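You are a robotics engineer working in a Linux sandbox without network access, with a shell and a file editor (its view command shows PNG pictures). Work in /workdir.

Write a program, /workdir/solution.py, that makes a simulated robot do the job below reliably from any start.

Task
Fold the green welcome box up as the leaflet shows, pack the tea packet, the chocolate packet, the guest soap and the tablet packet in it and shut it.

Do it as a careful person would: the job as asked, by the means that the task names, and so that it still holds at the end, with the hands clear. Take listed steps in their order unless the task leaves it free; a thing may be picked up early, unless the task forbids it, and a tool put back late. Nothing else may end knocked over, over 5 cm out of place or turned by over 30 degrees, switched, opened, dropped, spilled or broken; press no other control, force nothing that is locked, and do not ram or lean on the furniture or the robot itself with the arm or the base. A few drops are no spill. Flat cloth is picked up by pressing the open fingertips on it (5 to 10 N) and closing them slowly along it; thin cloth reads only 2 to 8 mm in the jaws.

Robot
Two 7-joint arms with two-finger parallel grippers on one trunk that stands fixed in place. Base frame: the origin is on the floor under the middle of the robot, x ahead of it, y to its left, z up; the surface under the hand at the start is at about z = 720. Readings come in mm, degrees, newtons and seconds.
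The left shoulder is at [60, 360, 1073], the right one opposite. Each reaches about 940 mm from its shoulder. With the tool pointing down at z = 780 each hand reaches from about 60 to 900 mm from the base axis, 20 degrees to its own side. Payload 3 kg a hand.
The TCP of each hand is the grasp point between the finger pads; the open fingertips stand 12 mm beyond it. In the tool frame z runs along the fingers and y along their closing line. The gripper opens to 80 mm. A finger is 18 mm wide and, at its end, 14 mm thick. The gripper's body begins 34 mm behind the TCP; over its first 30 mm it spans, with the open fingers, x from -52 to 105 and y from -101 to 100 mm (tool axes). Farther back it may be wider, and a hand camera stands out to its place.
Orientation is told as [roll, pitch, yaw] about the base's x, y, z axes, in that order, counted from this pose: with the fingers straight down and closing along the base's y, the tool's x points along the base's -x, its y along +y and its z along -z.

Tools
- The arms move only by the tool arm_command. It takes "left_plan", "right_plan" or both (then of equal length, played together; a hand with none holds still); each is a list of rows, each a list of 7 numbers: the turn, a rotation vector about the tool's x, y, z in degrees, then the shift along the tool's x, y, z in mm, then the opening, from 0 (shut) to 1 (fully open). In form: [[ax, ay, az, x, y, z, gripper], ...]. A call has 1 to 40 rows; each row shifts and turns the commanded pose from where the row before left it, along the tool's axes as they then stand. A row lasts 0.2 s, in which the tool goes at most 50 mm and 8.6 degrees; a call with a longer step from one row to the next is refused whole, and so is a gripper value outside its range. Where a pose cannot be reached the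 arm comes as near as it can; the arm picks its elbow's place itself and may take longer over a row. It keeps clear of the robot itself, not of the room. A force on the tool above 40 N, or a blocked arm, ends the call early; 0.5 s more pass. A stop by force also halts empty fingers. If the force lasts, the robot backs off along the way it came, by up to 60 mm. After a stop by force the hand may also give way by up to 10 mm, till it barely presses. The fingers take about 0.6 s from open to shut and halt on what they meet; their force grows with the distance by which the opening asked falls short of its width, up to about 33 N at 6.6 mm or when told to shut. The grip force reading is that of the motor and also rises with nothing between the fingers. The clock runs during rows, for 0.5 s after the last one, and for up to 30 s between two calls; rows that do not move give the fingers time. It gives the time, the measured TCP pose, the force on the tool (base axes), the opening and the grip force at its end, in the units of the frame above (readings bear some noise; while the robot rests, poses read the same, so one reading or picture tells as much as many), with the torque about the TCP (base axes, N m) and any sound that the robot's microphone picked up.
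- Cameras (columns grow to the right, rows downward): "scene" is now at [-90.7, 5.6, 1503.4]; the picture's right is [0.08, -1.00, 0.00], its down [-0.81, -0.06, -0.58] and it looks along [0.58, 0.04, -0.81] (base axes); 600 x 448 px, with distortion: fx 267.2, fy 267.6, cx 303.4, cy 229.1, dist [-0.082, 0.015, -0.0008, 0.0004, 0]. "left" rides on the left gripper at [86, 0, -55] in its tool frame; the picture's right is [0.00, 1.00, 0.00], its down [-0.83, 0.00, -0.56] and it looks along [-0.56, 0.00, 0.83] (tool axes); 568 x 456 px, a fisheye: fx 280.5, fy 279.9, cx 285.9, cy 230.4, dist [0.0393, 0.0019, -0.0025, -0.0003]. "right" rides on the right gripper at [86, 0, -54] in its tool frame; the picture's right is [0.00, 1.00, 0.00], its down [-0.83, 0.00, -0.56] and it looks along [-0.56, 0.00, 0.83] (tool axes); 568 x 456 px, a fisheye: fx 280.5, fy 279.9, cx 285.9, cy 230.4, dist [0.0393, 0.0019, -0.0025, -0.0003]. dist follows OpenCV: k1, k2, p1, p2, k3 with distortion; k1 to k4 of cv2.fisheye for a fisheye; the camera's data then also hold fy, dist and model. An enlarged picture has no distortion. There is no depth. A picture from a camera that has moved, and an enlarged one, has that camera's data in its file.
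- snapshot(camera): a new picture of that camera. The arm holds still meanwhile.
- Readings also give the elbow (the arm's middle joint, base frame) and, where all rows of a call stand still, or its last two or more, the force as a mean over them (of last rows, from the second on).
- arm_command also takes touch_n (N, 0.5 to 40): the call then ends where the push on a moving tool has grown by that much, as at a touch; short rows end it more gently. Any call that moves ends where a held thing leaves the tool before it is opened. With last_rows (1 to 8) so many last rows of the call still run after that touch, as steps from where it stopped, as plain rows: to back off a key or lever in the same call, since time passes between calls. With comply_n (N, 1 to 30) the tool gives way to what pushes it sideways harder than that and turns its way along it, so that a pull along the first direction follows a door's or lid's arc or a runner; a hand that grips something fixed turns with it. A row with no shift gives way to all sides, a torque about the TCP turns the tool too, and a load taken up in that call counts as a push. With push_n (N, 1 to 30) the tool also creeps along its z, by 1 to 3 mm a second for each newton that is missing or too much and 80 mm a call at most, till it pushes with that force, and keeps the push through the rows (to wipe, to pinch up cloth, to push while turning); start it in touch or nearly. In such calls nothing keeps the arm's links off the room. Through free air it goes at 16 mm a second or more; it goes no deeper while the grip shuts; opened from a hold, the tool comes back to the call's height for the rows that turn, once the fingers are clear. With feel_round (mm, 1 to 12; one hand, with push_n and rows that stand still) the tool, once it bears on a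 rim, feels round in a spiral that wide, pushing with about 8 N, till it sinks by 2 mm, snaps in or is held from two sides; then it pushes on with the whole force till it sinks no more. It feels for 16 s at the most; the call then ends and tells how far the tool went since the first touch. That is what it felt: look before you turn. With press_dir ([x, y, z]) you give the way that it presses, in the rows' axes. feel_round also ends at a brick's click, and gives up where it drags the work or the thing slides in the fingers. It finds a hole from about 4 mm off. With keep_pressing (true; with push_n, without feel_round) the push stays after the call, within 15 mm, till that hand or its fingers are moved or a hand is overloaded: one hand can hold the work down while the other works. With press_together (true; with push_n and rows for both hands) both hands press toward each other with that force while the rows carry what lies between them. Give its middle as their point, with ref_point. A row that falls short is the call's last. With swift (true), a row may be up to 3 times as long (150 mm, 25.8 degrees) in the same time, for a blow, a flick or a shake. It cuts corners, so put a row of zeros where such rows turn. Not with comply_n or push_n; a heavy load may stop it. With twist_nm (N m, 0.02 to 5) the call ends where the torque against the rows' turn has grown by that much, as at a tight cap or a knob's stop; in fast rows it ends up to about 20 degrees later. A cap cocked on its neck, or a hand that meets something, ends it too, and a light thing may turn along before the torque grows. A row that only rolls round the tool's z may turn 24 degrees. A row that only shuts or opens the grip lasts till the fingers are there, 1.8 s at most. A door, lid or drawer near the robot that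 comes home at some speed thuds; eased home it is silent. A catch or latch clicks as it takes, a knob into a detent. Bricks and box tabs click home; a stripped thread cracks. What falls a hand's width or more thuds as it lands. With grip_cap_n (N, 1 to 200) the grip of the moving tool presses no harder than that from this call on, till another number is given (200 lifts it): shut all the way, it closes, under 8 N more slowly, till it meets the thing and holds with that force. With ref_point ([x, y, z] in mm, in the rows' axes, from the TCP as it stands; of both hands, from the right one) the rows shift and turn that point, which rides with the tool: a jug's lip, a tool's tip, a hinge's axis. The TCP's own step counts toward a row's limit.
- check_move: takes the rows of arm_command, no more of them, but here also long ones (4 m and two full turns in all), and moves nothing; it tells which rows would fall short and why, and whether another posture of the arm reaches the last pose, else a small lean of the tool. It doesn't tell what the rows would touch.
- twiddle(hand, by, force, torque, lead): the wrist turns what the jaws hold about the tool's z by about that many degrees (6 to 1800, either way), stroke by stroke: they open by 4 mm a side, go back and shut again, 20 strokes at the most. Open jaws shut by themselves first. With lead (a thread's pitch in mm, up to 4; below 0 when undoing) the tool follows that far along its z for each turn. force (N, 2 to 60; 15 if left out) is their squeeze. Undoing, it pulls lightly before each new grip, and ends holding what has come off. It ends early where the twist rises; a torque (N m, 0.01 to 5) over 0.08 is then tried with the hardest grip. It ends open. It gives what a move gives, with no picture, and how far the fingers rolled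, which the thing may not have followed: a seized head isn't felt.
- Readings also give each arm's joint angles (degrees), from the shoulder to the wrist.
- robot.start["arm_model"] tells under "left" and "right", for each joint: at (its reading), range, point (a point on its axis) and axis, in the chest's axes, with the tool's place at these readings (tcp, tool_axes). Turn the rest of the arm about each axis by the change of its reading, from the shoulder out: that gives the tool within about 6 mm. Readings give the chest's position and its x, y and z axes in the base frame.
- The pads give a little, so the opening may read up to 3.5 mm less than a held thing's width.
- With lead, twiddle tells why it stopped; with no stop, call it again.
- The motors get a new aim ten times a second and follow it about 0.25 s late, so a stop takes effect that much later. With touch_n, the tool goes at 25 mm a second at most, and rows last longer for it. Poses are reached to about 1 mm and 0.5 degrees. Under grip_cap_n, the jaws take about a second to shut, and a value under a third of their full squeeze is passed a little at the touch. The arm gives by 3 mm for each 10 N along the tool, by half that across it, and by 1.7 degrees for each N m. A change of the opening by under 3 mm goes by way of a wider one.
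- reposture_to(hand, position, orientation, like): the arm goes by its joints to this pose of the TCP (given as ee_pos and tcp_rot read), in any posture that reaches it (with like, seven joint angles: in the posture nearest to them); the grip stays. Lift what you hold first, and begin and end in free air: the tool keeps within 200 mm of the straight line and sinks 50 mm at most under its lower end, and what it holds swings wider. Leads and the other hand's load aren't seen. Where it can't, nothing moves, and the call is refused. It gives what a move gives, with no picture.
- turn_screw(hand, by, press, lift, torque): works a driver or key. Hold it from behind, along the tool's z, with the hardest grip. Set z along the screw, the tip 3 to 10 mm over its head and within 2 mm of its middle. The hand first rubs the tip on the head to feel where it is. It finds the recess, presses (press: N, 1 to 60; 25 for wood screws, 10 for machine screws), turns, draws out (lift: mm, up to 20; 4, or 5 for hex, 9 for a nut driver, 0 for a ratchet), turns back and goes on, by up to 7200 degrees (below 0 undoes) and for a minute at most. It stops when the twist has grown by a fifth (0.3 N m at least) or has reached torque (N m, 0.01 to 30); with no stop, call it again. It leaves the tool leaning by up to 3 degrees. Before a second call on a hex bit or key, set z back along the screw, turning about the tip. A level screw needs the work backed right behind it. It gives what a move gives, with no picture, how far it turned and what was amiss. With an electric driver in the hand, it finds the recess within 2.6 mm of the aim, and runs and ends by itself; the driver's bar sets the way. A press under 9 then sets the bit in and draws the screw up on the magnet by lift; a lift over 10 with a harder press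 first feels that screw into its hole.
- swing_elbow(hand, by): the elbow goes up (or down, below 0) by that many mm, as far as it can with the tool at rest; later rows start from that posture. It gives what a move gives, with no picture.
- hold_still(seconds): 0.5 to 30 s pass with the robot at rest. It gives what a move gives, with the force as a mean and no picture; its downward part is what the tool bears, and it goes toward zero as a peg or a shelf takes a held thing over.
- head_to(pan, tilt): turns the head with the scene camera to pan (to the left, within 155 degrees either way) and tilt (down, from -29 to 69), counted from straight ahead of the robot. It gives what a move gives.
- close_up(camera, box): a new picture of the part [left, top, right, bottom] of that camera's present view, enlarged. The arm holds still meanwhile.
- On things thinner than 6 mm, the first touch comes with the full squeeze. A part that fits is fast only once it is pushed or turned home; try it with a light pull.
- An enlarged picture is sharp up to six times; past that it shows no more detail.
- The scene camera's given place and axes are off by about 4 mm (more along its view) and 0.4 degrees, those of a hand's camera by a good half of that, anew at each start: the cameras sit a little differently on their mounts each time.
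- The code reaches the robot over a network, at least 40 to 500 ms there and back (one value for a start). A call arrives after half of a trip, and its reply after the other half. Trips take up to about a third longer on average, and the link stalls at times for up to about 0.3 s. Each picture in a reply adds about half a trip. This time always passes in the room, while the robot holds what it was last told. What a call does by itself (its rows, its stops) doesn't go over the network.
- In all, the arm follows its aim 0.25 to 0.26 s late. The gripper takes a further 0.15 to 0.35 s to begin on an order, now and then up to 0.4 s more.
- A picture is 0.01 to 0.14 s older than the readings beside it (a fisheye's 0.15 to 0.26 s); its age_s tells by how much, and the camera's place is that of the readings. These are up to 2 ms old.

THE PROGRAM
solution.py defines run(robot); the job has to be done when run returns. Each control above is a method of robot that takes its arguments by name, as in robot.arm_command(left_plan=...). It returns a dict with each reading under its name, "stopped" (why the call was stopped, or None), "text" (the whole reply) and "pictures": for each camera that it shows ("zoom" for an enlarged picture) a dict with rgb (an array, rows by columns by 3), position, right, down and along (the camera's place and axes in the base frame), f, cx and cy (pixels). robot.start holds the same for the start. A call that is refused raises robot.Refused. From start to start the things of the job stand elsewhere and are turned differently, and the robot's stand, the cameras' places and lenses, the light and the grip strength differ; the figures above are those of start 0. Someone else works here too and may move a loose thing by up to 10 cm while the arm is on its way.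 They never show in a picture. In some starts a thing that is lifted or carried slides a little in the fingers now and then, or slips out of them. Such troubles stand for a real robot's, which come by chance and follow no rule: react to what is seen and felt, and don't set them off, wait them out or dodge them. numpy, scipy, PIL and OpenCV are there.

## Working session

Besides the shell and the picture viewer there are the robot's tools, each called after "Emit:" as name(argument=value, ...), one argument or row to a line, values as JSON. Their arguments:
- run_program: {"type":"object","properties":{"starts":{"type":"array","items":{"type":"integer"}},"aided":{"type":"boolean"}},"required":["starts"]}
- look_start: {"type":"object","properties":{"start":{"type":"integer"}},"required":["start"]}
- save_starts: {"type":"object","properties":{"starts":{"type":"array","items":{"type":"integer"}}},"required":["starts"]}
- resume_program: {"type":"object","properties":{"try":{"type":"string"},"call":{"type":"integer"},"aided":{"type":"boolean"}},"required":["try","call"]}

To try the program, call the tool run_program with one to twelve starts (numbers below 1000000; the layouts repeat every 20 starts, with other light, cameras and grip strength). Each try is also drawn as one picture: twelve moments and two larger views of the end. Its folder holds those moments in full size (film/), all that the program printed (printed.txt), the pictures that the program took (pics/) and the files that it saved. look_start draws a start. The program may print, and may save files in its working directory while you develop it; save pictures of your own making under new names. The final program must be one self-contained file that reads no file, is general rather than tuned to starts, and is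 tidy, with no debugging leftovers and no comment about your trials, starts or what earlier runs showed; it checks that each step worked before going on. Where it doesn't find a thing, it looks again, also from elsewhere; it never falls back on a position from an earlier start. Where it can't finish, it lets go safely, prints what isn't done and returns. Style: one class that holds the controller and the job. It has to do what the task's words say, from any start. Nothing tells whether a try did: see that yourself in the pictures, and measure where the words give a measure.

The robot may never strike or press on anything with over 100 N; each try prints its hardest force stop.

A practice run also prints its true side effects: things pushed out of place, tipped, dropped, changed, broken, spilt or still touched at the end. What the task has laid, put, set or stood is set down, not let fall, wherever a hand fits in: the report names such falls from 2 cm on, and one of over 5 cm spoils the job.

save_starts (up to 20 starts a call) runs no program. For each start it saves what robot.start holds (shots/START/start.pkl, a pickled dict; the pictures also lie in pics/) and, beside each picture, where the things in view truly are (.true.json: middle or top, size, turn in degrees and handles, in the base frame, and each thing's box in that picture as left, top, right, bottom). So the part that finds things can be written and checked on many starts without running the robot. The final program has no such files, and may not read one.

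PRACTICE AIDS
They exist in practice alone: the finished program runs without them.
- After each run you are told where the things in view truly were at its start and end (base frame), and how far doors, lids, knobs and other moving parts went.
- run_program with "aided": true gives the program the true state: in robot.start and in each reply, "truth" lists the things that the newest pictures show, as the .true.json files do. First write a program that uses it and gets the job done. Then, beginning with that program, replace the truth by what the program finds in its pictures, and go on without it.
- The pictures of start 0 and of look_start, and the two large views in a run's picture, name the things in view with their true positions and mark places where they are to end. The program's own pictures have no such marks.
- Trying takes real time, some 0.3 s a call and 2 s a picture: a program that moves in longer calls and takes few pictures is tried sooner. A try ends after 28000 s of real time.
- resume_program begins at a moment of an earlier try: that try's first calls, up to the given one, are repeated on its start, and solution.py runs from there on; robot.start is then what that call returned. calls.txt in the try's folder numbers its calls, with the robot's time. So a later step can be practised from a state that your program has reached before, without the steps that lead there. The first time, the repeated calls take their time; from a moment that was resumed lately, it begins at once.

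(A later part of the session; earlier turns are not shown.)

```bash
cd /workdir/dev; wc -l src/*.py; cat src/a_head.py src/c_motion.py
```

```text
  172 src/a_head.py
  149 src/b_pictures.py
  243 src/c_motion.py
  185 src/d_sight.py
  127 src/e_room.py
  116 src/f_packets.py
  276 src/g_walls.py
  121 src/h_lid.py
   92 src/i_job.py
 1481 total
"""Folds the green welcome box from its flat blank, packs the four packets and shuts it.

Lengths are in mm and angles in degrees. The box frame has its origin on the table under the
middle of the bottom panel, u toward the lid, v to the left and z up. A side is +1 (left) or -1
(right): hand poses are written for the left hand and mirrored for the right one. A pose is
(position, axes, finger gap), and None leaves that part as it is.
"""
from collections import Counter
from functools import partial
from itertools import permutations

import cv2
import numpy as np
from scipy.ndimage import maximum_filter1d
from scipy.optimize import nnls
from scipy.spatial.transform import Rotation

LEFT, RIGHT = 1, -1
HAND = {LEFT: "left", RIGHT: "right"}
TABLE = 720.0
UP = np.array([0.0, 0.0, 1.0])
FINGERS_DOWN = np.diag([-1.0, 1.0, -1.0])
STAY = (None, None, None)
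TIP = (0, 0, 12)
HAND_CAMERA = (86, 0, -55)
SURE_MATCH = 0.6
TRIES = 5
STANDING = 55  # the least bend of a wall that counts as folded up
FOLDING_X = 505.0  # both arms reach every side of the box here
REST = {side: np.array([470.0, 290.0 * side, 1010.0]) for side in HAND}
ELBOW_LIMIT = -430.0  # there is a wall on the robot's right

# Joint angles near which the arm has room for each kind of work.
POSTURES = {
    "plain": (10, -15, -5, 149, 0, 45, 10),
    "bottom hold": (-13, 62, 56, 119, -48, 52, -108),
    "side hold": (19, 14, 5, 147, 58, 20, -122),
    "front edge": (22, 13, 18, 148, 16, 14, -65),
    "front push": (56, 24, 3, 154, -14, 2, 74),
    "flap edge": (56, 14, -21, 120, 6, 48, 31),
    "ears": (50, 22, -36, 142, 79, 47, -132),
    "side edge": (30, 27, -11, 140, 20, 14, -89),
    "pinch": (48, 14, -12, 142, 80, 27, -126),
    "upright pinch": (22, 13, 18, 148, 16, 14, -65),
    "lid push": (20, 15, 10, 130, 0, 40, 20),
    "roll": (-34, 18, 45, 149, 24, 17, -14),
    "wing": (24, 20, -13, 135, 85, 62, 30),
    "flap": (24, 8, -13, 137, 81, 61, 41),
    "lid clamp": (30, 14, -18, 138, 88, 56, 34),
    "backstop": (-13, 50, 48, 99, -8, 64, -142),
    "tuck": (66, 8, -14, 144, 55, 7, 13),
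}

# The way of a fingertip round the ears: (u, v, z) and the hand's lean (back, out, yaw).
BACK_EAR = [(76, 190, 45, 0, 35, -75), (76, 136, 30, 0, 35, -75), (52, 140, 28, 0, 30, -74),
            (38, 136, 31, 0, 29, -67), (26, 126, 32, 0, 27, -56), (18, 113, 32, 0, 23, -44),
            (15, 97, 32, -1, 20, -32), (17, 82, 32, -4, 17, -20), (25, 66, 35, -8, 20, -8)]
BETWEEN_EARS = [(26, 150, 50, 0, 27, -56), (10, 180, 110, 0, 27, -30), (-85, 180, 90, -18, 30, 20)]
FRONT_EAR = [(-85, 175, 50, -18, 30, 20), (-82, 131, 28, -18, 30, 20), (-63, 130, 32, -15, 30, 18),
             (-51, 125, 34, -11, 30, 16), (-41, 116, 37, -7, 30, 13), (-31, 105, 38, -3, 30, 5),
             (-20, 93, 38, 0, 30, 0), (-19, 80, 38, 0, 30, 0), (-26, 67, 36, 0, 30, 0)]
AFTER_EARS = [(-22, 120, 42, 0, 30, 0), (-22, 150, 110, 0, 20, 0)]

# The way of a fingertip behind a wing: the wing's bend, the distance from its crease, the hand's turn.
WING = [(-25, 40, 0), (0, 36, 0), (20, 36, 0), (40, 36, 4), (60, 36, 10), (80, 36, 16), (100, 36, 22),
        (110, 37, 26), (120, 28, 28), (134, 28, 28)]

# name: (length, width, height), in the order of packing.
PACKETS = {
    "tea packet": (70, 50, 22),
    "chocolate packet": (80, 42, 17),
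    "guest soap": (62, 40, 19),
    "tablet packet": (78, 34, 18),
}

# The colour of each packet as a range of (hue, saturation, value); the soap has none.
TINTS = {
    "tea packet": ((18, 150, 50), (32, 255, 255)),
    "chocolate packet": ((150, 110, 30), (184, 255, 255)),
    "tablet packet": ((88, 110, 30), (103, 255, 255)),
}

# The panels of the blank: parent, hinge (u for the middle ones, v for those at the sides) and
# outline (the left half for the middle ones).
MIDDLE_PANELS = {
    "bottom": (None, 0, [(-56.5, 98.3), (56.5, 98.3)]),
    "front": ("bottom", -56.5, [(-104, 0), (-107, 8), (-114.9, 11), (-114.9, 95), (-56.5, 95)]),
    "back": ("bottom", 56.5, [(56.5, 95), (115.5, 95)]),
    "lid": ("back", 115.5, [(115.5, 87), (225, 87)]),
    "flap": ("lid", 225, [(225, 81), (255, 81), (266, 78), (274, 70), (277, 59)]),
}
SIDE_PANELS = {
    "front ear": ("front", 95, [(-59.5, 95), (-59.5, 146), (-98, 146), (-112, 122), (-112, 95)]),
    "back ear": ("back", 95, [(59.5, 95), (59.5, 146), (98, 146), (112, 122), (112, 95)]),
    "wing": ("lid", 87, [(118, 87), (122, 100), (130, 111), (145, 124), (163, 135), (199, 135), (217, 87)]),
    "outer": ("bottom", 98.3, [(-56.5, 98.3), (-56.5, 157.4), (56.5, 157.4), (56.5, 98.3)]),
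    "top": ("outer", 157.4, [(-52.5, 157.4), (-52.5, 164.2), (52.5, 164.2), (52.5, 157.4)]),
    "inner": ("top", 164.2, [(-52.5, 164.2), (-50.5, 219.2), (50.5, 219.2), (52.5, 164.2)]),
}

# What is not green on a panel: height over it, outline and how much green is left there.
LID_PRINT = [(-2, [(162, -33), (139, 13), (162, 33)], 0), (-2, [(170, -58), (170, 58), (186, 58), (186, -58)], 0.5)]
CONTENTS = [(40, [(-42, -58), (-42, 58), (36, 58), (36, -58)], 0.3)]

# The hull of the flat blank, and the point about which it turns in the least room.
BLANK_HULL = np.array([(-115, -146), (-55, -224), (55, -224), (277, -81),
                       (277, 81), (55, 224), (-55, 224), (-115, 146)], float)
BLANK_MIDDLE = np.array([56.0, 0.0])
FRICTION_RADIUS = 140.0

# Where a fingertip can push the flat blank: a point of its edge and the edge's inward normals.
PUSH_POINTS = [(np.array([u, v * side]), np.array(normals) * (1, side)) for side in HAND for u, v, normals in (
    (56.5, 145.5, [(-1, 0), (0, -1)]), (-56.5, 145.5, [(1, 0), (0, -1)]), (-114.9, 85, [(1, 0)]),
    (180, 135, [(0, -1)]), (245, 81, [(0, -1)]), (277.4, 45, [(-1, 0)]))]


def sin(angle):
    return np.sin(np.radians(angle))


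def cos(angle):
    return np.cos(np.radians(angle))


def vec(*values):
    return np.array(values, float)


def spin(axes, *angles):
    """The product of turns about the named axes, taken from left to right."""
    result = np.eye(3)
    for axis, angle in zip(axes, angles):
        i, j = {"x": (1, 2), "y": (2, 0), "z": (0, 1)}[axis]
        factor = np.eye(3)
        factor[[i, i, j, j], [i, j, i, j]] = cos(angle), -sin(angle), sin(angle), cos(angle)
        result = result @ factor
    return result


def lean(back=0, out=0, yaw=0):
    """A hand turned by yaw whose wrist leans toward the lid (back) and to its own side (out)."""
    return spin("yxz", back, -out, yaw)


def steps(start, end, size):
    """Values from just after start up to end, no more than size apart."""
    return np.linspace(start, end, int(np.ceil(abs(end - start) / size)) + 1)[1:]


def wrap(angle, period=360):
    return (angle + period / 2) % period - period / 2


def chain(lengths, bends):
    """The far end (outward, upward) and the slope of panels hinged one after the other."""
    slopes = np.cumsum(bends)
    return np.dot(lengths, cos(slopes)), np.dot(lengths, sin(slopes)), slopes[-1]


def placed(points, place):
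    """Points of a thing's own plane, on the table where the thing lies at (x, y, yaw)."""
    return np.asarray(points, float) @ spin("z", place[2])[:2, :2].T + place[:2]


def rectangle(half_length, half_width):
    return np.array([(-1, -1), (1, -1), (1, 1), (-1, 1)]) * vec(half_length, half_width)


def overlap(first, second):
    """Whether two convex outlines share some area."""
    return cv2.intersectConvexConvex(np.float32(first), np.float32(second))[0] > 1



class BoxPacker:
    """The controller of both arms and the job of folding, packing and shutting the box."""

    def __init__(self, robot):
        self.robot = robot
        self.reading = robot.start
        self.arms = {side: robot.start["arm_model"][HAND[side]] for side in HAND}
        self.aim = {}
        self.pressing = set()
        self.clicks = 0
        for side in HAND:
            self.aim[side] = (*self.measured(side), min(80.0, self.gap(side)))
        self.staging = dict(REST)  # where each arm took its posture
        self.arrival_gap = dict.fromkeys(HAND, 80.0)
        self.carried = None  # the side whose hand holds a packet
        self.place = None  # the box's (x, y, yaw)
        self.bends = dict.fromkeys(CREASES, 0.0)
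        self.packets = {}  # the (x, y, yaw) of each packet on the table
        self.locked = set()  # the sides whose inner wall is home
        self.cleared = False
        self.packed = []
        self.stacks = {side: [] for side in HAND}
        self.table_edge = None
        self.leaflet = None  # a point of its foot and the direction away from the robot
        self.head_view = None
        self.head_error = np.zeros(6)
        self.other_green = None  # a head picture and what is green in it besides the box

    # ---- Moving the arms

    def measured(self, side):
        roll, pitch, yaw = self.reading[HAND[side] + "_tcp_rot"]
        return vec(*self.reading[HAND[side] + "_ee_pos"]), spin("zyx", yaw, pitch, roll) @ FINGERS_DOWN

    def gap(self, side):
        return self.reading[HAND[side] + "_grip_width"]

    def force(self, side):
        return vec(*self.reading[HAND[side] + "_force"])

    def sync(self, side):
        """Takes the measured pose as the one from which the next move starts."""
        self.aim[side] = (*self.measured(side), self.aim[side][2])

    def move_both(self, paths, step=40, turn=8, **options):
        """Takes each hand through its list of poses; tells whether a touch or a slip ended it."""
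        tracks = {side: [self.aim[side]] for side in paths}
        for poses in zip(*paths.values()):
            legs, count = {}, 1
            for side, pose in zip(paths, poses):
                start = tracks[side][-1]
                end = [old if new is None else new for old, new in zip(start, pose)]
                twist = Rotation.from_matrix(start[1].T @ end[1]).as_rotvec()
                legs[side] = start, end, twist
                rows = max(np.linalg.norm(end[0] - start[0]) / step, np.degrees(np.linalg.norm(twist)) / turn)
                count = max(count, int(np.ceil(rows - 1e-6)))
            for side, (start, end, twist) in legs.items():
                tracks[side] += [(start[0] + t * (end[0] - start[0]),
                                  start[1] @ Rotation.from_rotvec(t * twist).as_matrix(),
                                  start[2] + t * (end[2] - start[2])) for t in steps(0, count, 1) / count]
        self.pressing -= set(paths)
        for first in range(0, len(next(iter(tracks.values()))) - 1, 40):
            plans = {}
            for side, track in tracks.items():
                part = track[first:first + 41]
                plans[HAND[side] + "_plan"] = [
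                    np.r_[Rotation.from_matrix(a[1].T @ b[1]).as_rotvec(degrees=True),
                          a[1].T @ (b[0] - a[0]), np.clip(b[2] / 80, 0, 1)].tolist()
                    for a, b in zip(part, part[1:])]
            self.reading = self.robot.arm_command(**plans, **options)
            self.clicks += self.reading["text"].count("click")
            stop = self.reading["stopped"]
            short = "out of reach" in self.reading["text"]
            for side, track in tracks.items():
                goal = self.aim[side] = track[first:first + 41][-1]
                if stop or short or "push_n" in options:
                    self.sync(side)
                if short and not stop and np.linalg.norm(self.aim[side][0] - goal[0]) > 6:
                    raise RuntimeError("the arm cannot get there")
            if stop and "touch_n" not in options and "left the tool" not in stop:
                raise RuntimeError(stop)
            if stop:
                return True
        return False

    def move(self, side, path, **options):
        return self.move_both({side: path}, **options)

    def shift(self, side, offset, **options):
        return self.move(side, [(self.aim[side][0] + offset, None, None)], **options)

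    def grip(self, side, gap, **options):
        self.move(side, [(None, None, gap)], **options)

    def settle(self, side, pose, **options):
        """Moves to a pose and takes out the error that is left."""
        self.move(side, [pose, STAY], **options)
        self.sync(side)
        self.move(side, [pose, STAY], **options)

    def wait(self, seconds):
        self.reading = self.robot.hold_still(seconds=seconds)

    def push(self, side, path, newtons, direction, **options):
        """Follows a path while pushing along a direction of the base frame."""
        along = self.aim[side][1].T @ direction
        self.move(side, path, push_n=float(newtons), press_dir=along.tolist(), **options)

    def press(self, side, newtons, forward=0, path=(STAY,) * 3, **options):
        """Presses down, and toward the lid by forward, and keeps pressing."""
        self.sync(side)
        wanted = self.axes() @ vec(forward, 0, -newtons)
        fingers = self.aim[side][1][:, 2]
        direction = wanted + (wanted @ fingers) * fingers  # the arm gives twice as much along the fingers
        direction /= np.linalg.norm(direction)
        self.push(side, path, wanted @ direction, direction, keep_pressing=True, **options)
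        self.pressing.add(side)

    def ease(self, side):
        """Takes a kept push away gently."""
        if side in self.pressing:
            self.push(side, [STAY] * 3, 3, -UP)

    def joint_pose(self, side, joints):
        """The tool's position, axes and Jacobian, and the elbow, at these joint angles (radians)."""
        model = self.arms[side]
        chest = vec(*self.reading["chest position"])
        axes, points = np.array(model["axis"]), np.array(model["point"]) + chest
        turns = Rotation.from_rotvec(axes * (joints - np.radians(model["at"]))[:, None]).as_matrix()
        turned, moved = np.eye(3), np.zeros(3)
        for i, point in enumerate(points.copy()):
            axes[i], points[i] = turned @ axes[i], turned @ point + moved
            moved = moved + turned @ (point - turns[i] @ point)
            turned = turned @ turns[i]
        tool = turned @ (model["tcp"] + chest) + moved
        jacobian = np.vstack([np.cross(axes, tool - points).T / 300, axes.T])
        return tool, turned @ np.transpose(model["tool_axes"]), jacobian, points[3]

    def joints_for(self, side, position, axes, joints, rounds=6):
        """The joint angles near the given ones that put the tool at this pose."""
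        for _ in range(rounds):
            now, now_axes, jacobian, _ = self.joint_pose(side, joints)
            error = np.r_[(position - now) / 300, Rotation.from_matrix(axes @ now_axes.T).as_rotvec()]
            if np.abs(error).max() < 1e-4:
                break
            change = jacobian.T @ np.linalg.solve(jacobian @ jacobian.T + 1e-4 * np.eye(6), error)
            joints = joints + change * min(1, 0.3 / np.abs(change).max())
            joints = np.clip(joints, *np.radians(self.arms[side]["range"]).T)
        return joints

    def reposture(self, side, position, axes, joints):
        angles = Rotation.from_matrix(axes @ FINGERS_DOWN).as_euler("xyz", degrees=True)
        self.reading = self.robot.reposture_to(hand=HAND[side], position=position.tolist(),
                                               orientation=angles.tolist(), like=np.degrees(joints).tolist())
        self.sync(side)
        if self.reading["stopped"]:
            raise RuntimeError(self.reading["stopped"])

    def park(self, *sides, rest=None):
        """Takes hands up and aside into the plain posture, out of the head camera's view of the box."""
        for side in sides:
            self.ease(side)
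            self.sync(side)
            now, goal = self.aim[side][0], REST[side] if rest is None else rest
            if np.linalg.norm(now - goal) > 10:
                if now[2] < REST[side][2] - 10:
                    self.move(side, [(vec(*now[:2], max(now[2], 880)), None, None), (self.staging[side], None, None)],
                              step=49)
                self.reposture(side, goal, FINGERS_DOWN, np.radians(POSTURES["plain"]))
                self.staging[side] = REST[side]

    def reach(self, side, pose, posture):
        """Changes the arm's posture high up and aside, then comes down to a pose from above."""
        self.park(side)
        position, axes, gap = pose
        above = vec(*position[:2], max(position[2], 880))
        aside = vec(np.clip(above[0], 420, 560), side * np.clip(side * above[1] + 50, 190, 260), REST[side][2])
        joints = self.joints_for(side, position, axes, np.radians(POSTURES[posture]), rounds=40)
        for point in np.linspace(position, above, 16):
            joints = self.joints_for(side, point, axes, joints)
        for point in np.linspace(above, aside, 30):
            staging = vec(*point[:2], aside[2])
            joints = self.joints_for(side, staging, axes, joints)
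            if self.joint_pose(side, joints)[3][1] < ELBOW_LIMIT:
                break
        self.arrival_gap[side], self.staging[side] = gap, staging
        self.reposture(side, staging, axes, joints)
        self.move(side, [(above, axes, gap), pose], step=49)

    def withdraw(self, side, gap=None, distance=70):
        """Opens the fingers to a gap, if one is given, and draws the hand back along them."""
        self.ease(side)
        if gap is not None:
            self.grip(side, gap, grip_cap_n=200)
        self.sync(side)
        self.shift(side, -distance * self.aim[side][1][:, 2], step=15)

    def let_go(self):
        """Sets down what is carried and gets both hands off whatever they touch."""
        free = set()
        for side in sorted(HAND, key=lambda side: side in self.pressing) * 3:
            try:
                self.sync(side)
                height = self.aim[side][0][2] - TABLE
                if self.carried == side and side not in free and self.gap(side) > 20:
                    self.shift(side, (14 - height) * UP, step=4, touch_n=2)
                if height < 240 and side not in free:
                    self.withdraw(side, self.arrival_gap[side])
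                free.add(side)
                self.park(side)
            except (RuntimeError, self.robot.Refused):
                self.pressing.discard(side)
        self.carried = None

    def axes(self):
        return spin("z", self.place[2])

    def on_table(self, point):
        """A point of the box frame in the base frame."""
        return vec(*self.place[:2], TABLE) + self.axes() @ point

    def toward(self, side, direction):
        """A direction of the box frame, mirrored to a side, in the base frame."""
        return self.axes() @ (direction * vec(1, side, 1))

    def pose(self, side, point, turn, gap, part=TIP):
        """The pose that puts a part of the hand (tool axes) at a point of the box frame."""
        mirror = np.diag([1.0, side, 1.0])
        axes = self.axes() @ mirror @ turn @ mirror @ FINGERS_DOWN
        return self.on_table(mirror @ point) - axes @ mirror @ part, axes, gap

    def part_at(self, side, part=TIP):
        """Where in the box frame, mirrored to the left side, a part of the hand is."""
        mirror = np.diag([1.0, side, 1.0])
        position, axes = self.measured(side)
        return mirror @ self.axes().T @ (position + axes @ mirror @ part - self.on_table(np.zeros(3)))

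    @staticmethod
    def upright(spot, height, yaw, gap):
        """The pose with the fingers straight down and their tips this high over a spot of the table."""
        return vec(spot[0], spot[1], TABLE + height + 12), spin("z", yaw) @ FINGERS_DOWN, gap
```

```bash
cd /workdir/dev; cat src/g_walls.py
```

```text
    # ---- Folding the walls

    def hold_down(self, side, spot, turn, posture):
        """Sets the open fingertips down on a flat panel, ready to press."""
        self.reach(side, self.pose(side, vec(*spot, 25), turn, 80, (9, 0, 12)), posture)
        self.sync(side)
        self.move(side, [self.pose(side, vec(*spot, 7), turn, 80, (9, 0, 12)), STAY], step=10)
        self.shift(side, -12 * UP, step=1, touch_n=2)

    def hold_side_panel(self, side):
        self.hold_down(side, (0, 190), lean(0, 25, -90), "side hold")

    def touch_table(self, side, pose, part):
        """Comes down from a pose just over the table until this part of the hand touches it."""
        self.settle(side, pose, step=10)
        self.sync(side)
        if not self.shift(side, -9 * UP, step=0.8, touch_n=1.5) or self.part_at(side, part)[2] > 2:
            raise RuntimeError("the fingertip did not reach the table beside the edge")

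    def lift_front(self):
        """Drags the front edge up by friction, twice, so that the crease stays a little bent."""
        part, inward = (0, 14, 12), self.toward(LEFT, (1, 0, 0))

        def drag(first, last, newtons):
            self.push(LEFT, [STAY] * 5, newtons, inward)
            start = self.aim[LEFT][0]
            self.push(LEFT, [(start + 58.5 * ((cos(first) - cos(angle)) * inward + (sin(angle) - sin(first)) * UP),
                              None, None) for angle in steps(first, last, 3)], newtons, inward)
            return start

        self.hold_down(RIGHT, (30, 0), lean(23, 0, 180), "bottom hold")
        self.reach(LEFT, self.pose(LEFT, vec(-120, 26, 25), lean(0, 0, -90), 0, part), "front edge")
        self.touch_table(LEFT, self.pose(LEFT, vec(-119, 26, 4), lean(0, 0, -90), 0, part), part)
        self.press(RIGHT, 26, -5)
        self.shift(LEFT, 2 * inward + 0.3 * UP, step=1)
        start = drag(0, 24, 10)
        for offsets in (((-7, 12),), ((-4, 1.5), (-1, 1.5))):
            self.move(LEFT, [(start + u * inward + z * UP, None, None) for u, z in offsets] + [STAY], step=8)
            self.sync(LEFT)
        drag(7, 45, 8)
        self.move(LEFT, [(start - 11 * inward + 22 * UP, None, None), (start - 11 * inward + 70 * UP, None, None)],
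                  step=15)
        self.withdraw(RIGHT, distance=30)

    def fold_front(self):
        """Pushes the front wall well past upright, for it springs back."""
        def behind(angle, clearance=0):
            tilt = np.interp(angle, (15, 60, 120, 170), (0, 25, 25, 10))
            radius, overlap_z = (45, 0) if angle > 90 - tilt else (58.5, 13.5)
            u = -56.5 - radius * cos(angle) - 1.5 * sin(angle) + overlap_z * sin(tilt) - clearance
            z = 1.5 + radius * sin(angle) - 1.5 * cos(angle) - overlap_z * cos(tilt)
            return self.pose(LEFT, vec(u, -40, max(z, 3)), lean(-tilt), 0, (-9, 0, 12))

        angle = self.bends["front"]
        self.hold_side_panel(RIGHT)
        self.reach(LEFT, behind(angle + 15, 25), "front push")
        self.settle(LEFT, behind(angle - 2, 5), step=10)
        self.press(RIGHT, 24, -2)
        self.move(LEFT, [behind(angle) for angle in steps(angle - 2, 137, 6)], step=8)
        self.wait(4)
        self.move(LEFT, [behind(angle) for angle in steps(137, 66, 11)] + [behind(66, 30)], step=10)
        self.withdraw(RIGHT, distance=30)

    def lift_edge(self, side, edge, inward, yaw, gap, lead, posture, hold, newtons, height, twists, tilt):
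        """Drags a flat edge up with one fingertip (lead, +1 or -1), then hands it over to the other, lower one."""
        lateral, half = lead * spin("z", yaw)[:, 1], gap / 2 + 14
        face = -9 * np.sign(inward @ spin("z", yaw)[:, 0])
        first = face, lead * half, 12
        roll = np.degrees(np.arcsin((height - 1.5 - 22 * sin(tilt)) / (2 * half)))
        pushing = self.toward(side, inward)

        def at(corner, rolled, twist, tilted=0):
            turns = Rotation.from_rotvec([twist * np.cross(lateral, inward), (1 - tilted) * np.cross(UP, inward),
                                          rolled * np.cross(lateral, UP)], degrees=True).as_matrix()
            return self.pose(side, corner, turns[0] @ turns[1] @ turns[2] @ spin("z", yaw), gap, first)

        corner = vec(*edge, 0) + half * lateral - 4 * inward
        self.reach(side, at(corner + 25 * UP, -1.5, twists[0]), posture)
        self.touch_table(side, at(corner + 4 * UP, -1.5, twists[0]), first)
        table = self.part_at(side, first)[2]
        hold()
        self.shift(side, 2 * pushing + 0.3 * UP, step=1)
        self.push(side, [STAY] * 5, newtons, pushing)
        self.push(side, [at(vec(*self.part_at(side, first)[:2], table), -1.5, twists[0]), STAY], newtons, pushing)
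        corner = self.part_at(side, first)
        self.push(side, [at(corner + share * height * (UP + share * inward / 12), share * (roll + 1.5) - 1.5, twists[0],
                            share * tilt) for share in steps(0, 1, 0.25)], newtons, pushing, step=3)
        corner = self.part_at(side, first)
        self.push(side, [at(corner, roll, twists[1] + 2.5, tilt),
                         at(corner - 2 * half * sin(2.5) * inward, roll, twists[1], tilt)], newtons, pushing, turn=2)

    def fold_back(self):
        """Raises the back wall with the lid, by the edge of the flap, and bends it well past upright.

        The finger leans under the edge and lets it slide down, or friction would buckle the lid's crease."""
        lid = self.bends["lid"] if self.bends["lid"] > 9 else 0

        def far_edge(angle):
            strain = min(angle / 14, 1)
            return chain((59, 109.5, 52.4), (angle, lid + (12 + 0.6 * lid) * strain, 3.5 * strain))

        def behind(angle, clearance=0):
            u, z, slope = far_edge(angle)
            tilt = np.interp(angle, (5, 14, 25, 45, 80), (15, 22, 28, 28, 0))
            along = vec(cos(max(slope, 90 - tilt)), 0, sin(max(slope, 90 - tilt)))
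            beyond = min(np.interp(angle, (5, 22, 35, 60), (27, 14, 14, 20)), z - 3)
            edge = vec(56.5 + u + clearance + np.interp(angle, (35, 60), (error, 0)), np.interp(angle, (45, 80), (30, 50)), z)
            hand = spin("z", np.interp(angle, (5, 20), (2, 5))) @ lean(tilt, np.interp(angle, (14, 45), (18, 8)))
            return self.pose(LEFT, edge - beyond * along, hand, 60, (9 + beyond / 15, 44, 12))

        def swing(first, last, size):
            return [behind(angle) for angle in steps(first, last, size)]

        self.hold_side_panel(RIGHT)
        first = error = 0
        if lid:
            self.reach(LEFT, behind(0, 16), "flap edge")
            self.settle(LEFT, behind(0, 8))
            self.press(RIGHT, 27, 2)
        else:
            self.lift_edge(LEFT, (277.4, -8), vec(-1, 0, 0), 0, 60, -1, "flap edge",
                           lambda: self.press(RIGHT, 27, 2), 2.8, 35, (3.5, -2), 15)
            first, error = 5, (self.measured(LEFT)[0] - behind(5)[0]) @ self.toward(LEFT, (1, 0, -0.27))
        self.move(LEFT, swing(first, 14, 0.7) + swing(14, 35, 1.5), step=15)
        self.move(LEFT, swing(35, 140, 4), step=15)
        self.wait(5)
        self.move(LEFT, swing(140, 58, 6), step=30)
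        self.shift(LEFT, 50 * UP)
        self.withdraw(RIGHT, distance=30)

    def front_pose(self, side, radius, gap, angle=90):
        """The leaning hand astride the front wall, with the fingertips this far from its crease."""
        point = vec(-56.5 - radius * cos(angle), 62, 1.5 + radius * sin(angle))
        return self.pose(side, point, lean(angle - 90, 30, -90), gap)

    def pinch_front(self, side):
        """Takes the box by its front wall, which comes upright, and sets it square at its working place."""
        radius = 47 if self.packed else 36
        self.place[:2] -= 45 * cos(self.bends["front"]) * self.axes()[:2, 0]
        self.reach(side, self.front_pose(side, 100, 38), "pinch")
        self.move(side, [self.front_pose(side, radius + 8, 38), STAY], step=15)
        self.sync(side)
        self.move(side, [self.front_pose(side, radius, 38), STAY], step=15)
        self.grip(side, 0, grip_cap_n=200)
        if not 1 < self.gap(side) < 5:
            raise RuntimeError("the front wall is not between the fingers")
        self.place = self.working_place()
        self.settle(side, self.front_pose(side, radius, 0), step=12, turn=4)

    def slide_box(self):
        side = RIGHT if self.locked else LEFT
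        self.pinch_front(side)
        self.withdraw(side, 38, 80)

    def fold_ears(self, side):
        """Bends the back ear and then the front ear inward, each between the open fingers."""
        def fork(*points):
            return [self.pose(side, vec(*point[:3]), lean(*point[3:]), 80, (0, 40, 12)) for point in points]

        self.hold_side_panel(-side)
        self.reach(side, *fork((76, 215, 90, 0, 35, -75)), "ears")
        self.press(-side, 24)
        for path, way_out in ((BACK_EAR, BACK_EAR[:-5:-1] + BETWEEN_EARS), (FRONT_EAR, FRONT_EAR[:-4:-1] + AFTER_EARS)):
            self.move(side, fork(*path), step=14)
            self.wait(3)
            self.move(side, fork(*way_out), step=25)
            self.sync(side)
        self.withdraw(-side, distance=30)

    def raise_side(self, side):
        """Lifts a side panel by its edge and folds its outer wall up against the ears."""
        rests = np.array([self.bends[name, side] for name in ("outer", "top", "inner")])
        flat = chain((59.1, 6.75, 59.5), rests)[1] < 14
        rests *= not flat

        def behind(angle, clearance=0):
            strain = np.clip((angle - rests[0]) / 14, 0, 1)
            v, z, slope = chain((59.1, 6.75, 59.5), np.r_[angle, rests[1:] + strain * (7.2 + 0.4 * rests[1:])])
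            tilt = np.interp(angle + rests[1], (8, 14, 25, 80), (15, 21, 28, 33))
            along = vec(0, cos(max(slope, 90 - tilt)), sin(max(slope, 90 - tilt)))
            beyond = min(np.interp(angle - rests[0], (8, 22), (20, 12)), z - 3)
            edge = vec(38, 98.3 + v + clearance + np.interp(angle, (35, 60), (error, 0)), z)
            hand = spin("zxyz", np.interp(angle, (8, 20), (1.5, -1.5)), -tilt, np.interp(angle, (14, 60), (20, 0)), -90)
            return self.pose(side, edge - beyond * along, hand, 28, (-9 - beyond / 15, 28, 12))

        def swing(first, last, size):
            return [behind(angle) for angle in steps(first, last, size)]

        self.pinch_front(-side)
        first, error = rests[0], 0
        if flat:
            self.lift_edge(side, (13, 219.2), vec(0, -1, 0), -90, 28, -1, "side edge",
                           lambda: self.press(-side, 14), 3.2, 26, (8, 1.5), 15)
            first, error = 8, (self.measured(side)[0] - behind(8)[0]) @ self.toward(side, (0, 1, -0.27))
        else:
            self.reach(side, behind(first, 25), "side edge")
            self.settle(side, behind(first, 8))
            self.press(-side, 14)
        self.move(side, swing(first, first + 10, 1) + swing(first + 10, first + 30, 2) + swing(first + 30, 81, 4), step=15)
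        self.wait(3)
        self.move(side, swing(81, 33, 8), step=25)
        self.shift(side, self.toward(side, (0, 30, 30)))
        self.withdraw(-side, 38, 80)

    def brace(self, side):
        """Holds the front wall square, with the palm on the ears so that they keep the back wall up too."""
        def behind_lid(u, z, v=50):
            return self.pose(-side, vec(u, v, z), lean(), 0)

        self.pinch_front(side)
        self.move(side, [self.front_pose(side, 36, 0, 82), STAY], step=3, turn=4)
        self.grip(side, 7)
        self.move(side, [self.front_pose(side, 18, 7, 82)], step=1, touch_n=2)
        self.grip(side, 0, grip_cap_n=200)
        u, _, z = self.part_at(side)
        radius = np.hypot(u + 56.5, z - 1.5)
        self.reach(-side, behind_lid(60, 260, 200), "lid push")
        self.move(-side, [behind_lid(160, 260), behind_lid(160, 190)])
        self.move(-side, [behind_lid(52, 195), STAY], step=15)
        self.move(side, [self.front_pose(side, radius, 0, 93.5), STAY, STAY], step=3, turn=3)
        self.press(side, 14)
        self.move(-side, [behind_lid(100, 195)], step=8)
        self.move(-side, [behind_lid(110, 260), behind_lid(0, 260, 200)])

    def roll_side(self, side):
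        """Rolls the inner wall over the ears and down into the box, until its tabs click home."""
        def on_inner_wall(bends, radius):
            v, z, slope = chain((59.1, 6.75, radius), bends)
            return vec(-10, 98.3 + v + 1.5 * sin(slope), 1.5 + z - 1.5 * cos(slope))

        def pushing(bends, radius):
            point = on_inner_wall(bends, radius)
            if sum(bends) < 70:
                point = on_inner_wall(bends, 55) - (55 - radius) * vec(0, sin(20), cos(20))
            return self.pose(side, point, lean(0, 20), 52, (0, -40, 12))

        def hooking(bends, radius, out):
            point = on_inner_wall(bends, radius)
            gap = (99.8 - point[1]) / cos(out)
            return self.pose(side, point, lean(0, out), gap, (0, -gap / 2, 12))

        def squeezing(width, z, out, gap):
            return self.pose(side, vec(-10, 99.8, z), lean(0, out), gap, (0, width / 2, 12))

        if -side in self.locked:
            self.pinch_front(-side)
            self.press(-side, 14)
        else:
            self.brace(-side)
        angle = min(self.bends["outer", side], 50)
        position, axes, gap = start = pushing((angle - 8, 0, 0), 43)
        self.reach(side, (position + self.toward(side, (0, 15, 30)), axes, gap), "roll")
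        self.move(side, [start], step=15)
        self.sync(side)
        self.move(side, [pushing(bends, 43) for bends in ((angle + 10, 4, 4), (65, 8, 8), (80, 10, 10), (92, 12, 12),
                                                          (92, 30, 15))]
                  + [pushing((92, 45, 18), 47), hooking((90, 60, 20), 39, 20), STAY], step=10)
        self.move(side, [hooking((90, 70, 30), 41, 17), hooking((90, 80, 40), 42, 10), hooking((90, 88, 50), 42, 3),
                         STAY], step=10)
        self.clicks = 0
        self.move(side, [squeezing(31, 22, 0, 31), STAY, squeezing(24, 22, 0, 24)], step=4)
        z = 24
        for _ in range(5):
            if self.gap(side) < 11.5:
                break
            width = min(self.gap(side), 20)
            self.move(side, [squeezing(width, z, 0, 0), STAY, squeezing(width - 2, z + 1, 4, 0), STAY,
                             squeezing(width - 3, z + 1, 0, 0), STAY], step=3, turn=2)
            z = self.part_at(side)[2]
        self.sync(side)
        self.move(side, [squeezing(self.gap(side), z, 0, 0), STAY, STAY], grip_cap_n=12)
        self.push(side, [STAY] * 10, 28, -UP)
        self.push(side, [STAY] * 3, 3, -UP)
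        self.withdraw(side, 48)
        self.withdraw(-side, 36, 80)
```

```bash
cd /workdir/dev; cat src/h_lid.py src/i_job.py
```

```text
    # ---- Shutting the lid

    def hold_box(self, side):
        """Holds the packed box by its front wall, clear of the packets and of the lid's bent parts."""
        if self.bends["wing", side] < 30:
            self.pinch_front(side)
        else:
            self.reach(side, self.inner_finger(side, -65, 110, 80), "upright pinch")
            self.move(side, [self.inner_finger(side, -48, 70, 80), self.inner_finger(side, -48, 47, 80), STAY], step=15)
            self.sync(side)
            self.move(side, [self.inner_finger(side, -47.5, 45, 18), STAY], step=8)
            self.grip(side, 0, grip_cap_n=200)
        self.press(side, 13)

    def release_box(self, side):
        if self.bends["wing", side] < 30:
            self.withdraw(side, 24, 80)
        else:
            self.withdraw(side, 18, 2)
            self.move(side, [self.inner_finger(side, -45, 47, 80), STAY, self.inner_finger(side, -45, 70, 80),
                             self.inner_finger(side, -65, 110, 80)], step=8)
            self.shift(side, self.toward(side, (0, 200, 0)))

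    def inner_finger(self, side, u, z, gap):
        """The upright hand across the front wall, placed by the finger that is inside the box."""
        return self.pose(side, vec(u, 38, z), lean(0, 0, -90), gap, (0, gap / 2, 12))

    def on_open_lid(self, u, v, z):
        """A point given for an upright lid, moved with the lid as it stands."""
        return vec(u - (z - 60.5) * sin(self.bends["lid"]), v, z)

    def fold_flap(self):
        def astride(angle, gap, v=63, radius=33):
            point = self.on_open_lid(56.5, v, 170) + radius * vec(-sin(angle), 0, cos(angle))
            return self.pose(LEFT, point, lean(-angle, 62, 90), gap)

        angle = max(self.bends["flap"], 0)
        self.hold_box(RIGHT)
        self.reach(LEFT, astride(angle, 44, 120, 50), "flap")
        self.move(LEFT, [astride(angle, 44), STAY], step=15)
        self.grip(LEFT, 0, grip_cap_n=200)
        self.move(LEFT, [astride(angle, 0) for angle in steps(angle, 95, 8)] + [STAY] * 3)
        self.move(LEFT, [astride(angle, 0) for angle in steps(95, 52, 8)]
                  + [astride(52, 32), STAY, astride(52, 32, 120, 50)], step=20)
        self.release_box(RIGHT)

    def fold_wing(self, side):
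        def behind(angle, radius, turn):
            point = self.on_open_lid(56.5 - radius * sin(angle) + 1.5 * cos(angle),
                                     87 + radius * cos(angle) + 1.5 * sin(angle), 116)
            return self.pose(side, point, spin("z", turn) @ lean(0, 62, 90), 40, (9, -20 - 14 * (angle > 90 + turn), 12))

        path = [behind(*point) for point in WING]
        self.hold_box(-side)
        self.reach(side, (path[0][0] + self.toward(side, (0, 50, 20)), *path[0][1:]), "wing")
        self.move(side, [path[0], STAY], step=15)
        self.sync(side)
        self.move(side, path[1:] + [STAY], step=10)
        self.wait(3)
        self.move(side, path[:2:-1], step=20)
        self.shift(side, self.toward(side, (0, 60, 30)))
        self.release_box(-side)

    def lower_lid(self):
        """Squeezes both wings in and swings the lid forward by them, so that they enter the box."""
        def both(*points, **options):
            def beside(side, angle, radius, v):
                point = vec(56.5 - radius * sin(angle) - 3 * cos(angle), v, 60.5 + radius * cos(angle) - 3 * sin(angle))
                turn = spin("yz", -np.interp(angle, (0, 25, 75), (0, 25, 35)), 4) @ lean(0, 55, 90)
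                return self.pose(side, point, turn, 0, (9, 0, 12))
            if options.pop("reach", False):
                for side in HAND:
                    self.reach(side, beside(side, *points[0]), "lid clamp")
            else:
                self.move_both({side: [beside(side, *point) for point in points] + [STAY] for side in HAND}, **options)

        first = float(np.clip(self.bends["lid"], 0, 40))
        both((first, 100, 135), reach=True)
        both((first, 93, 104), step=15)
        for side in HAND:
            self.sync(side)
        both((first, 93, 104), (first, 93, 84), step=4)
        both(*[(angle, np.interp(angle, (0, 2, 8, 30), (93, 91, 89.5, 88)), 84) for angle in steps(first, 70, 4)], step=8)
        self.wait(3)
        both((70, 88, 100), (62, 90, 130), step=8)

    def tuck_flap(self):
        """Bends the flap in behind the front wall and presses the lid shut, with a backstop behind the box."""
        def backstop(u, z):
            return self.pose(RIGHT, vec(u, 0, z), spin("xyz", -15, 30, 180), 80, (-9, 0, 12))

        def turned(twist):
            return spin("zxy", twist, -24, -np.interp(twist, (13, 29), (7, 0)))

        def on_flap(lid, flap):
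            slope = lid + flap
            outward = vec(cos(slope), 0, sin(slope))
            point = vec(56.5 - 109.5 * sin(lid) - 31 * sin(slope), 25, 60.5 + 109.5 * cos(lid) + 31 * cos(slope))
            point += outward * (1.5 + max(0, -14 * turned(13)[:, 1] @ outward))
            return self.pose(LEFT, point, turned(13), 80, (-9, 40, 12))

        def on_lid(lid, twist, deeper=0):
            point = vec(59.5 - 109.5 * sin(lid), -45, 62 + 109.5 * cos(lid) - deeper)
            return self.pose(LEFT, point, turned(twist), 80, (0, -40, 12))

        self.reach(RIGHT, backstop(85, 130), "backstop")
        self.move(RIGHT, [backstop(66, 44), STAY], step=20)
        self.sync(RIGHT)
        self.move(RIGHT, [backstop(58.5, 44), STAY], step=4)
        position, axes, gap = start = on_flap(41.5, 40)
        self.reach(LEFT, (position + 40 * UP, axes, gap), "tuck")
        self.move(LEFT, [start], step=10)
        for points in (((46, 52), (50, 65), (53, 80)), ((55, 92), (56, 104)), ((58, 114),), ((63, 116), (69, 114))):
            self.move(LEFT, [on_flap(*point) for point in points] + [STAY], step=6)
        self.move(LEFT, [on_lid(69, 21), STAY] + [on_lid(angle, 29) for angle in (70, 76, 83, 90)]
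                  + [STAY, on_lid(90, 29, 4), STAY], step=6, turn=4)
        self.wait(4)
        self.shift(LEFT, self.toward(LEFT, (-10, 0, 80)), step=15)
        self.shift(RIGHT, self.toward(RIGHT, (15, 0, 0)), step=8)
        self.shift(RIGHT, self.toward(RIGHT, (10, 0, 100)))

    # ---- The job

    def working_place(self):
        if self.bends["back"] > STANDING:
            return vec(min(FOLDING_X, self.limit(205)), 0, 0)
        if self.bends["front"] > STANDING:
            return vec(max(self.flap_limit() - 12, self.table_edge + 70), 0, 0)
        return self.starting_place()

    def out_of_place(self):
        """Whether the box lies too far from where the next step can be done."""
        x, y, yaw = self.place - self.working_place()
        if self.bends["back"] > STANDING:
            return not -30 < x < 15 or abs(y) > 30 or abs(yaw) > 6
        if self.bends["front"] > STANDING:
            return not -40 < x < 12 or abs(y) > 25 or abs(yaw) > 4
        near = placed([(-128, 10), (-128, 40)], self.place)[:, 0].min()
        return (near < self.table_edge or not 350 < self.place[0] < 480 or abs(y) > 40 or abs(yaw) > 7
                or self.leaflet_room(placed(BLANK_HULL, self.place)) < 8) and self.bends["front"] < 11

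    def make_room(self):
        """Clears the folding place and brings the blank or the box onto it."""
        if not self.cleared:
            self.clear_table()
            self.cleared = True
        elif self.bends["front"] > STANDING:
            self.slide_box()
        else:
            self.slide_blank()

    def steps_left(self):
        """The steps that are not yet done, in order: name, action and the bends it should leave."""
        bends, square = self.bends, dict.fromkeys(("front", "back"), 90)
        job = [("lift the front edge", bends["front"] > 11, self.lift_front, {"front": 16}),
               ("fold the front wall", bends["front"] > STANDING, self.fold_front, {"front": 78}),
               ("fold the back wall", bends["back"] > STANDING, self.fold_back, {"back": 78, "lid": 15})]
        for side in HAND:
            ears = {(name, side): 68 for name in ("front ear", "back ear")}
            job.append((f"fold the {HAND[side]} ears", min(bends[ear] for ear in ears) > 45,
                        partial(self.fold_ears, side), ears))
        for side in (RIGHT, LEFT):
            job.append((f"raise the {HAND[side]} wall", bends["outer", side] > 30,
                        partial(self.raise_side, side), {("outer", side): 40}))
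            wall = {(name, side): 90 for name in SIDE_PANELS if name != "wing"}
            job.append((f"roll in the {HAND[side]} wall", side in self.locked,
                        partial(self.roll_side, side), {**square, **wall}))
        job += [(f"pack the {name}", name in self.packed, partial(self.pack, name), {}) for name in PACKETS]
        lowered = bends["lid"] > 30
        job.append(("fold the flap", lowered or bends["flap"] > 30, self.fold_flap, {"flap": 47}))
        for side in HAND:
            job.append((f"fold the {HAND[side]} wing", lowered or bends["wing", side] > 55,
                        partial(self.fold_wing, side), {("wing", side): 72}))
        job.append(("lower the lid", lowered, self.lower_lid, {"lid": 42, ("wing", LEFT): 90, ("wing", RIGHT): 90}))
        job.append(("shut the lid", bends["lid"] > 84 and bends["flap"] > 80, self.tuck_flap, {"lid": 90, "flap": 90}))
        if not self.cleared or self.out_of_place() and not lowered:
            job.insert(0, ("make room", False, self.make_room, {}))
        return [(name, action, expected) for name, done, action, expected in job if not done]

    def attempt(self, name, action):
        try:
            action()
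            self.park(LEFT, RIGHT)
            return True
        except (RuntimeError, self.robot.Refused) as trouble:
            print(f"Trouble while trying to {name}: {trouble}")
            self.let_go()
            return False

    def work(self):
        """Does one step after the other, looks whether it has worked, and tries it again if not."""
        if not any(self.attempt("find the blank", self.survey) for _ in range(3)):
            print("Nothing is done: the blank and the leaflet were not found.")
            return
        tries = Counter()
        while self.steps_left():
            name, action, expected = self.steps_left()[0]
            tries[name] += 1
            if tries[name] > (3 * TRIES if name == "make room" else TRIES):
                print("Not done:", ", ".join(step[0] for step in self.steps_left()))
                return
            self.attempt(name, action)
            self.attempt("look at the box", partial(self.look_at_box, expected))
            for side in HAND:
                if self.bends["outer", side] > 82 and self.bends["top", side] + self.bends["inner", side] > 150:
                    self.locked.add(side)
            self.bends.update({name: 90.0 for name in CREASES if self.fixed(name)})
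        print("The box is folded, packed and shut.")


def run(robot):
    BoxPacker(robot).work()
```

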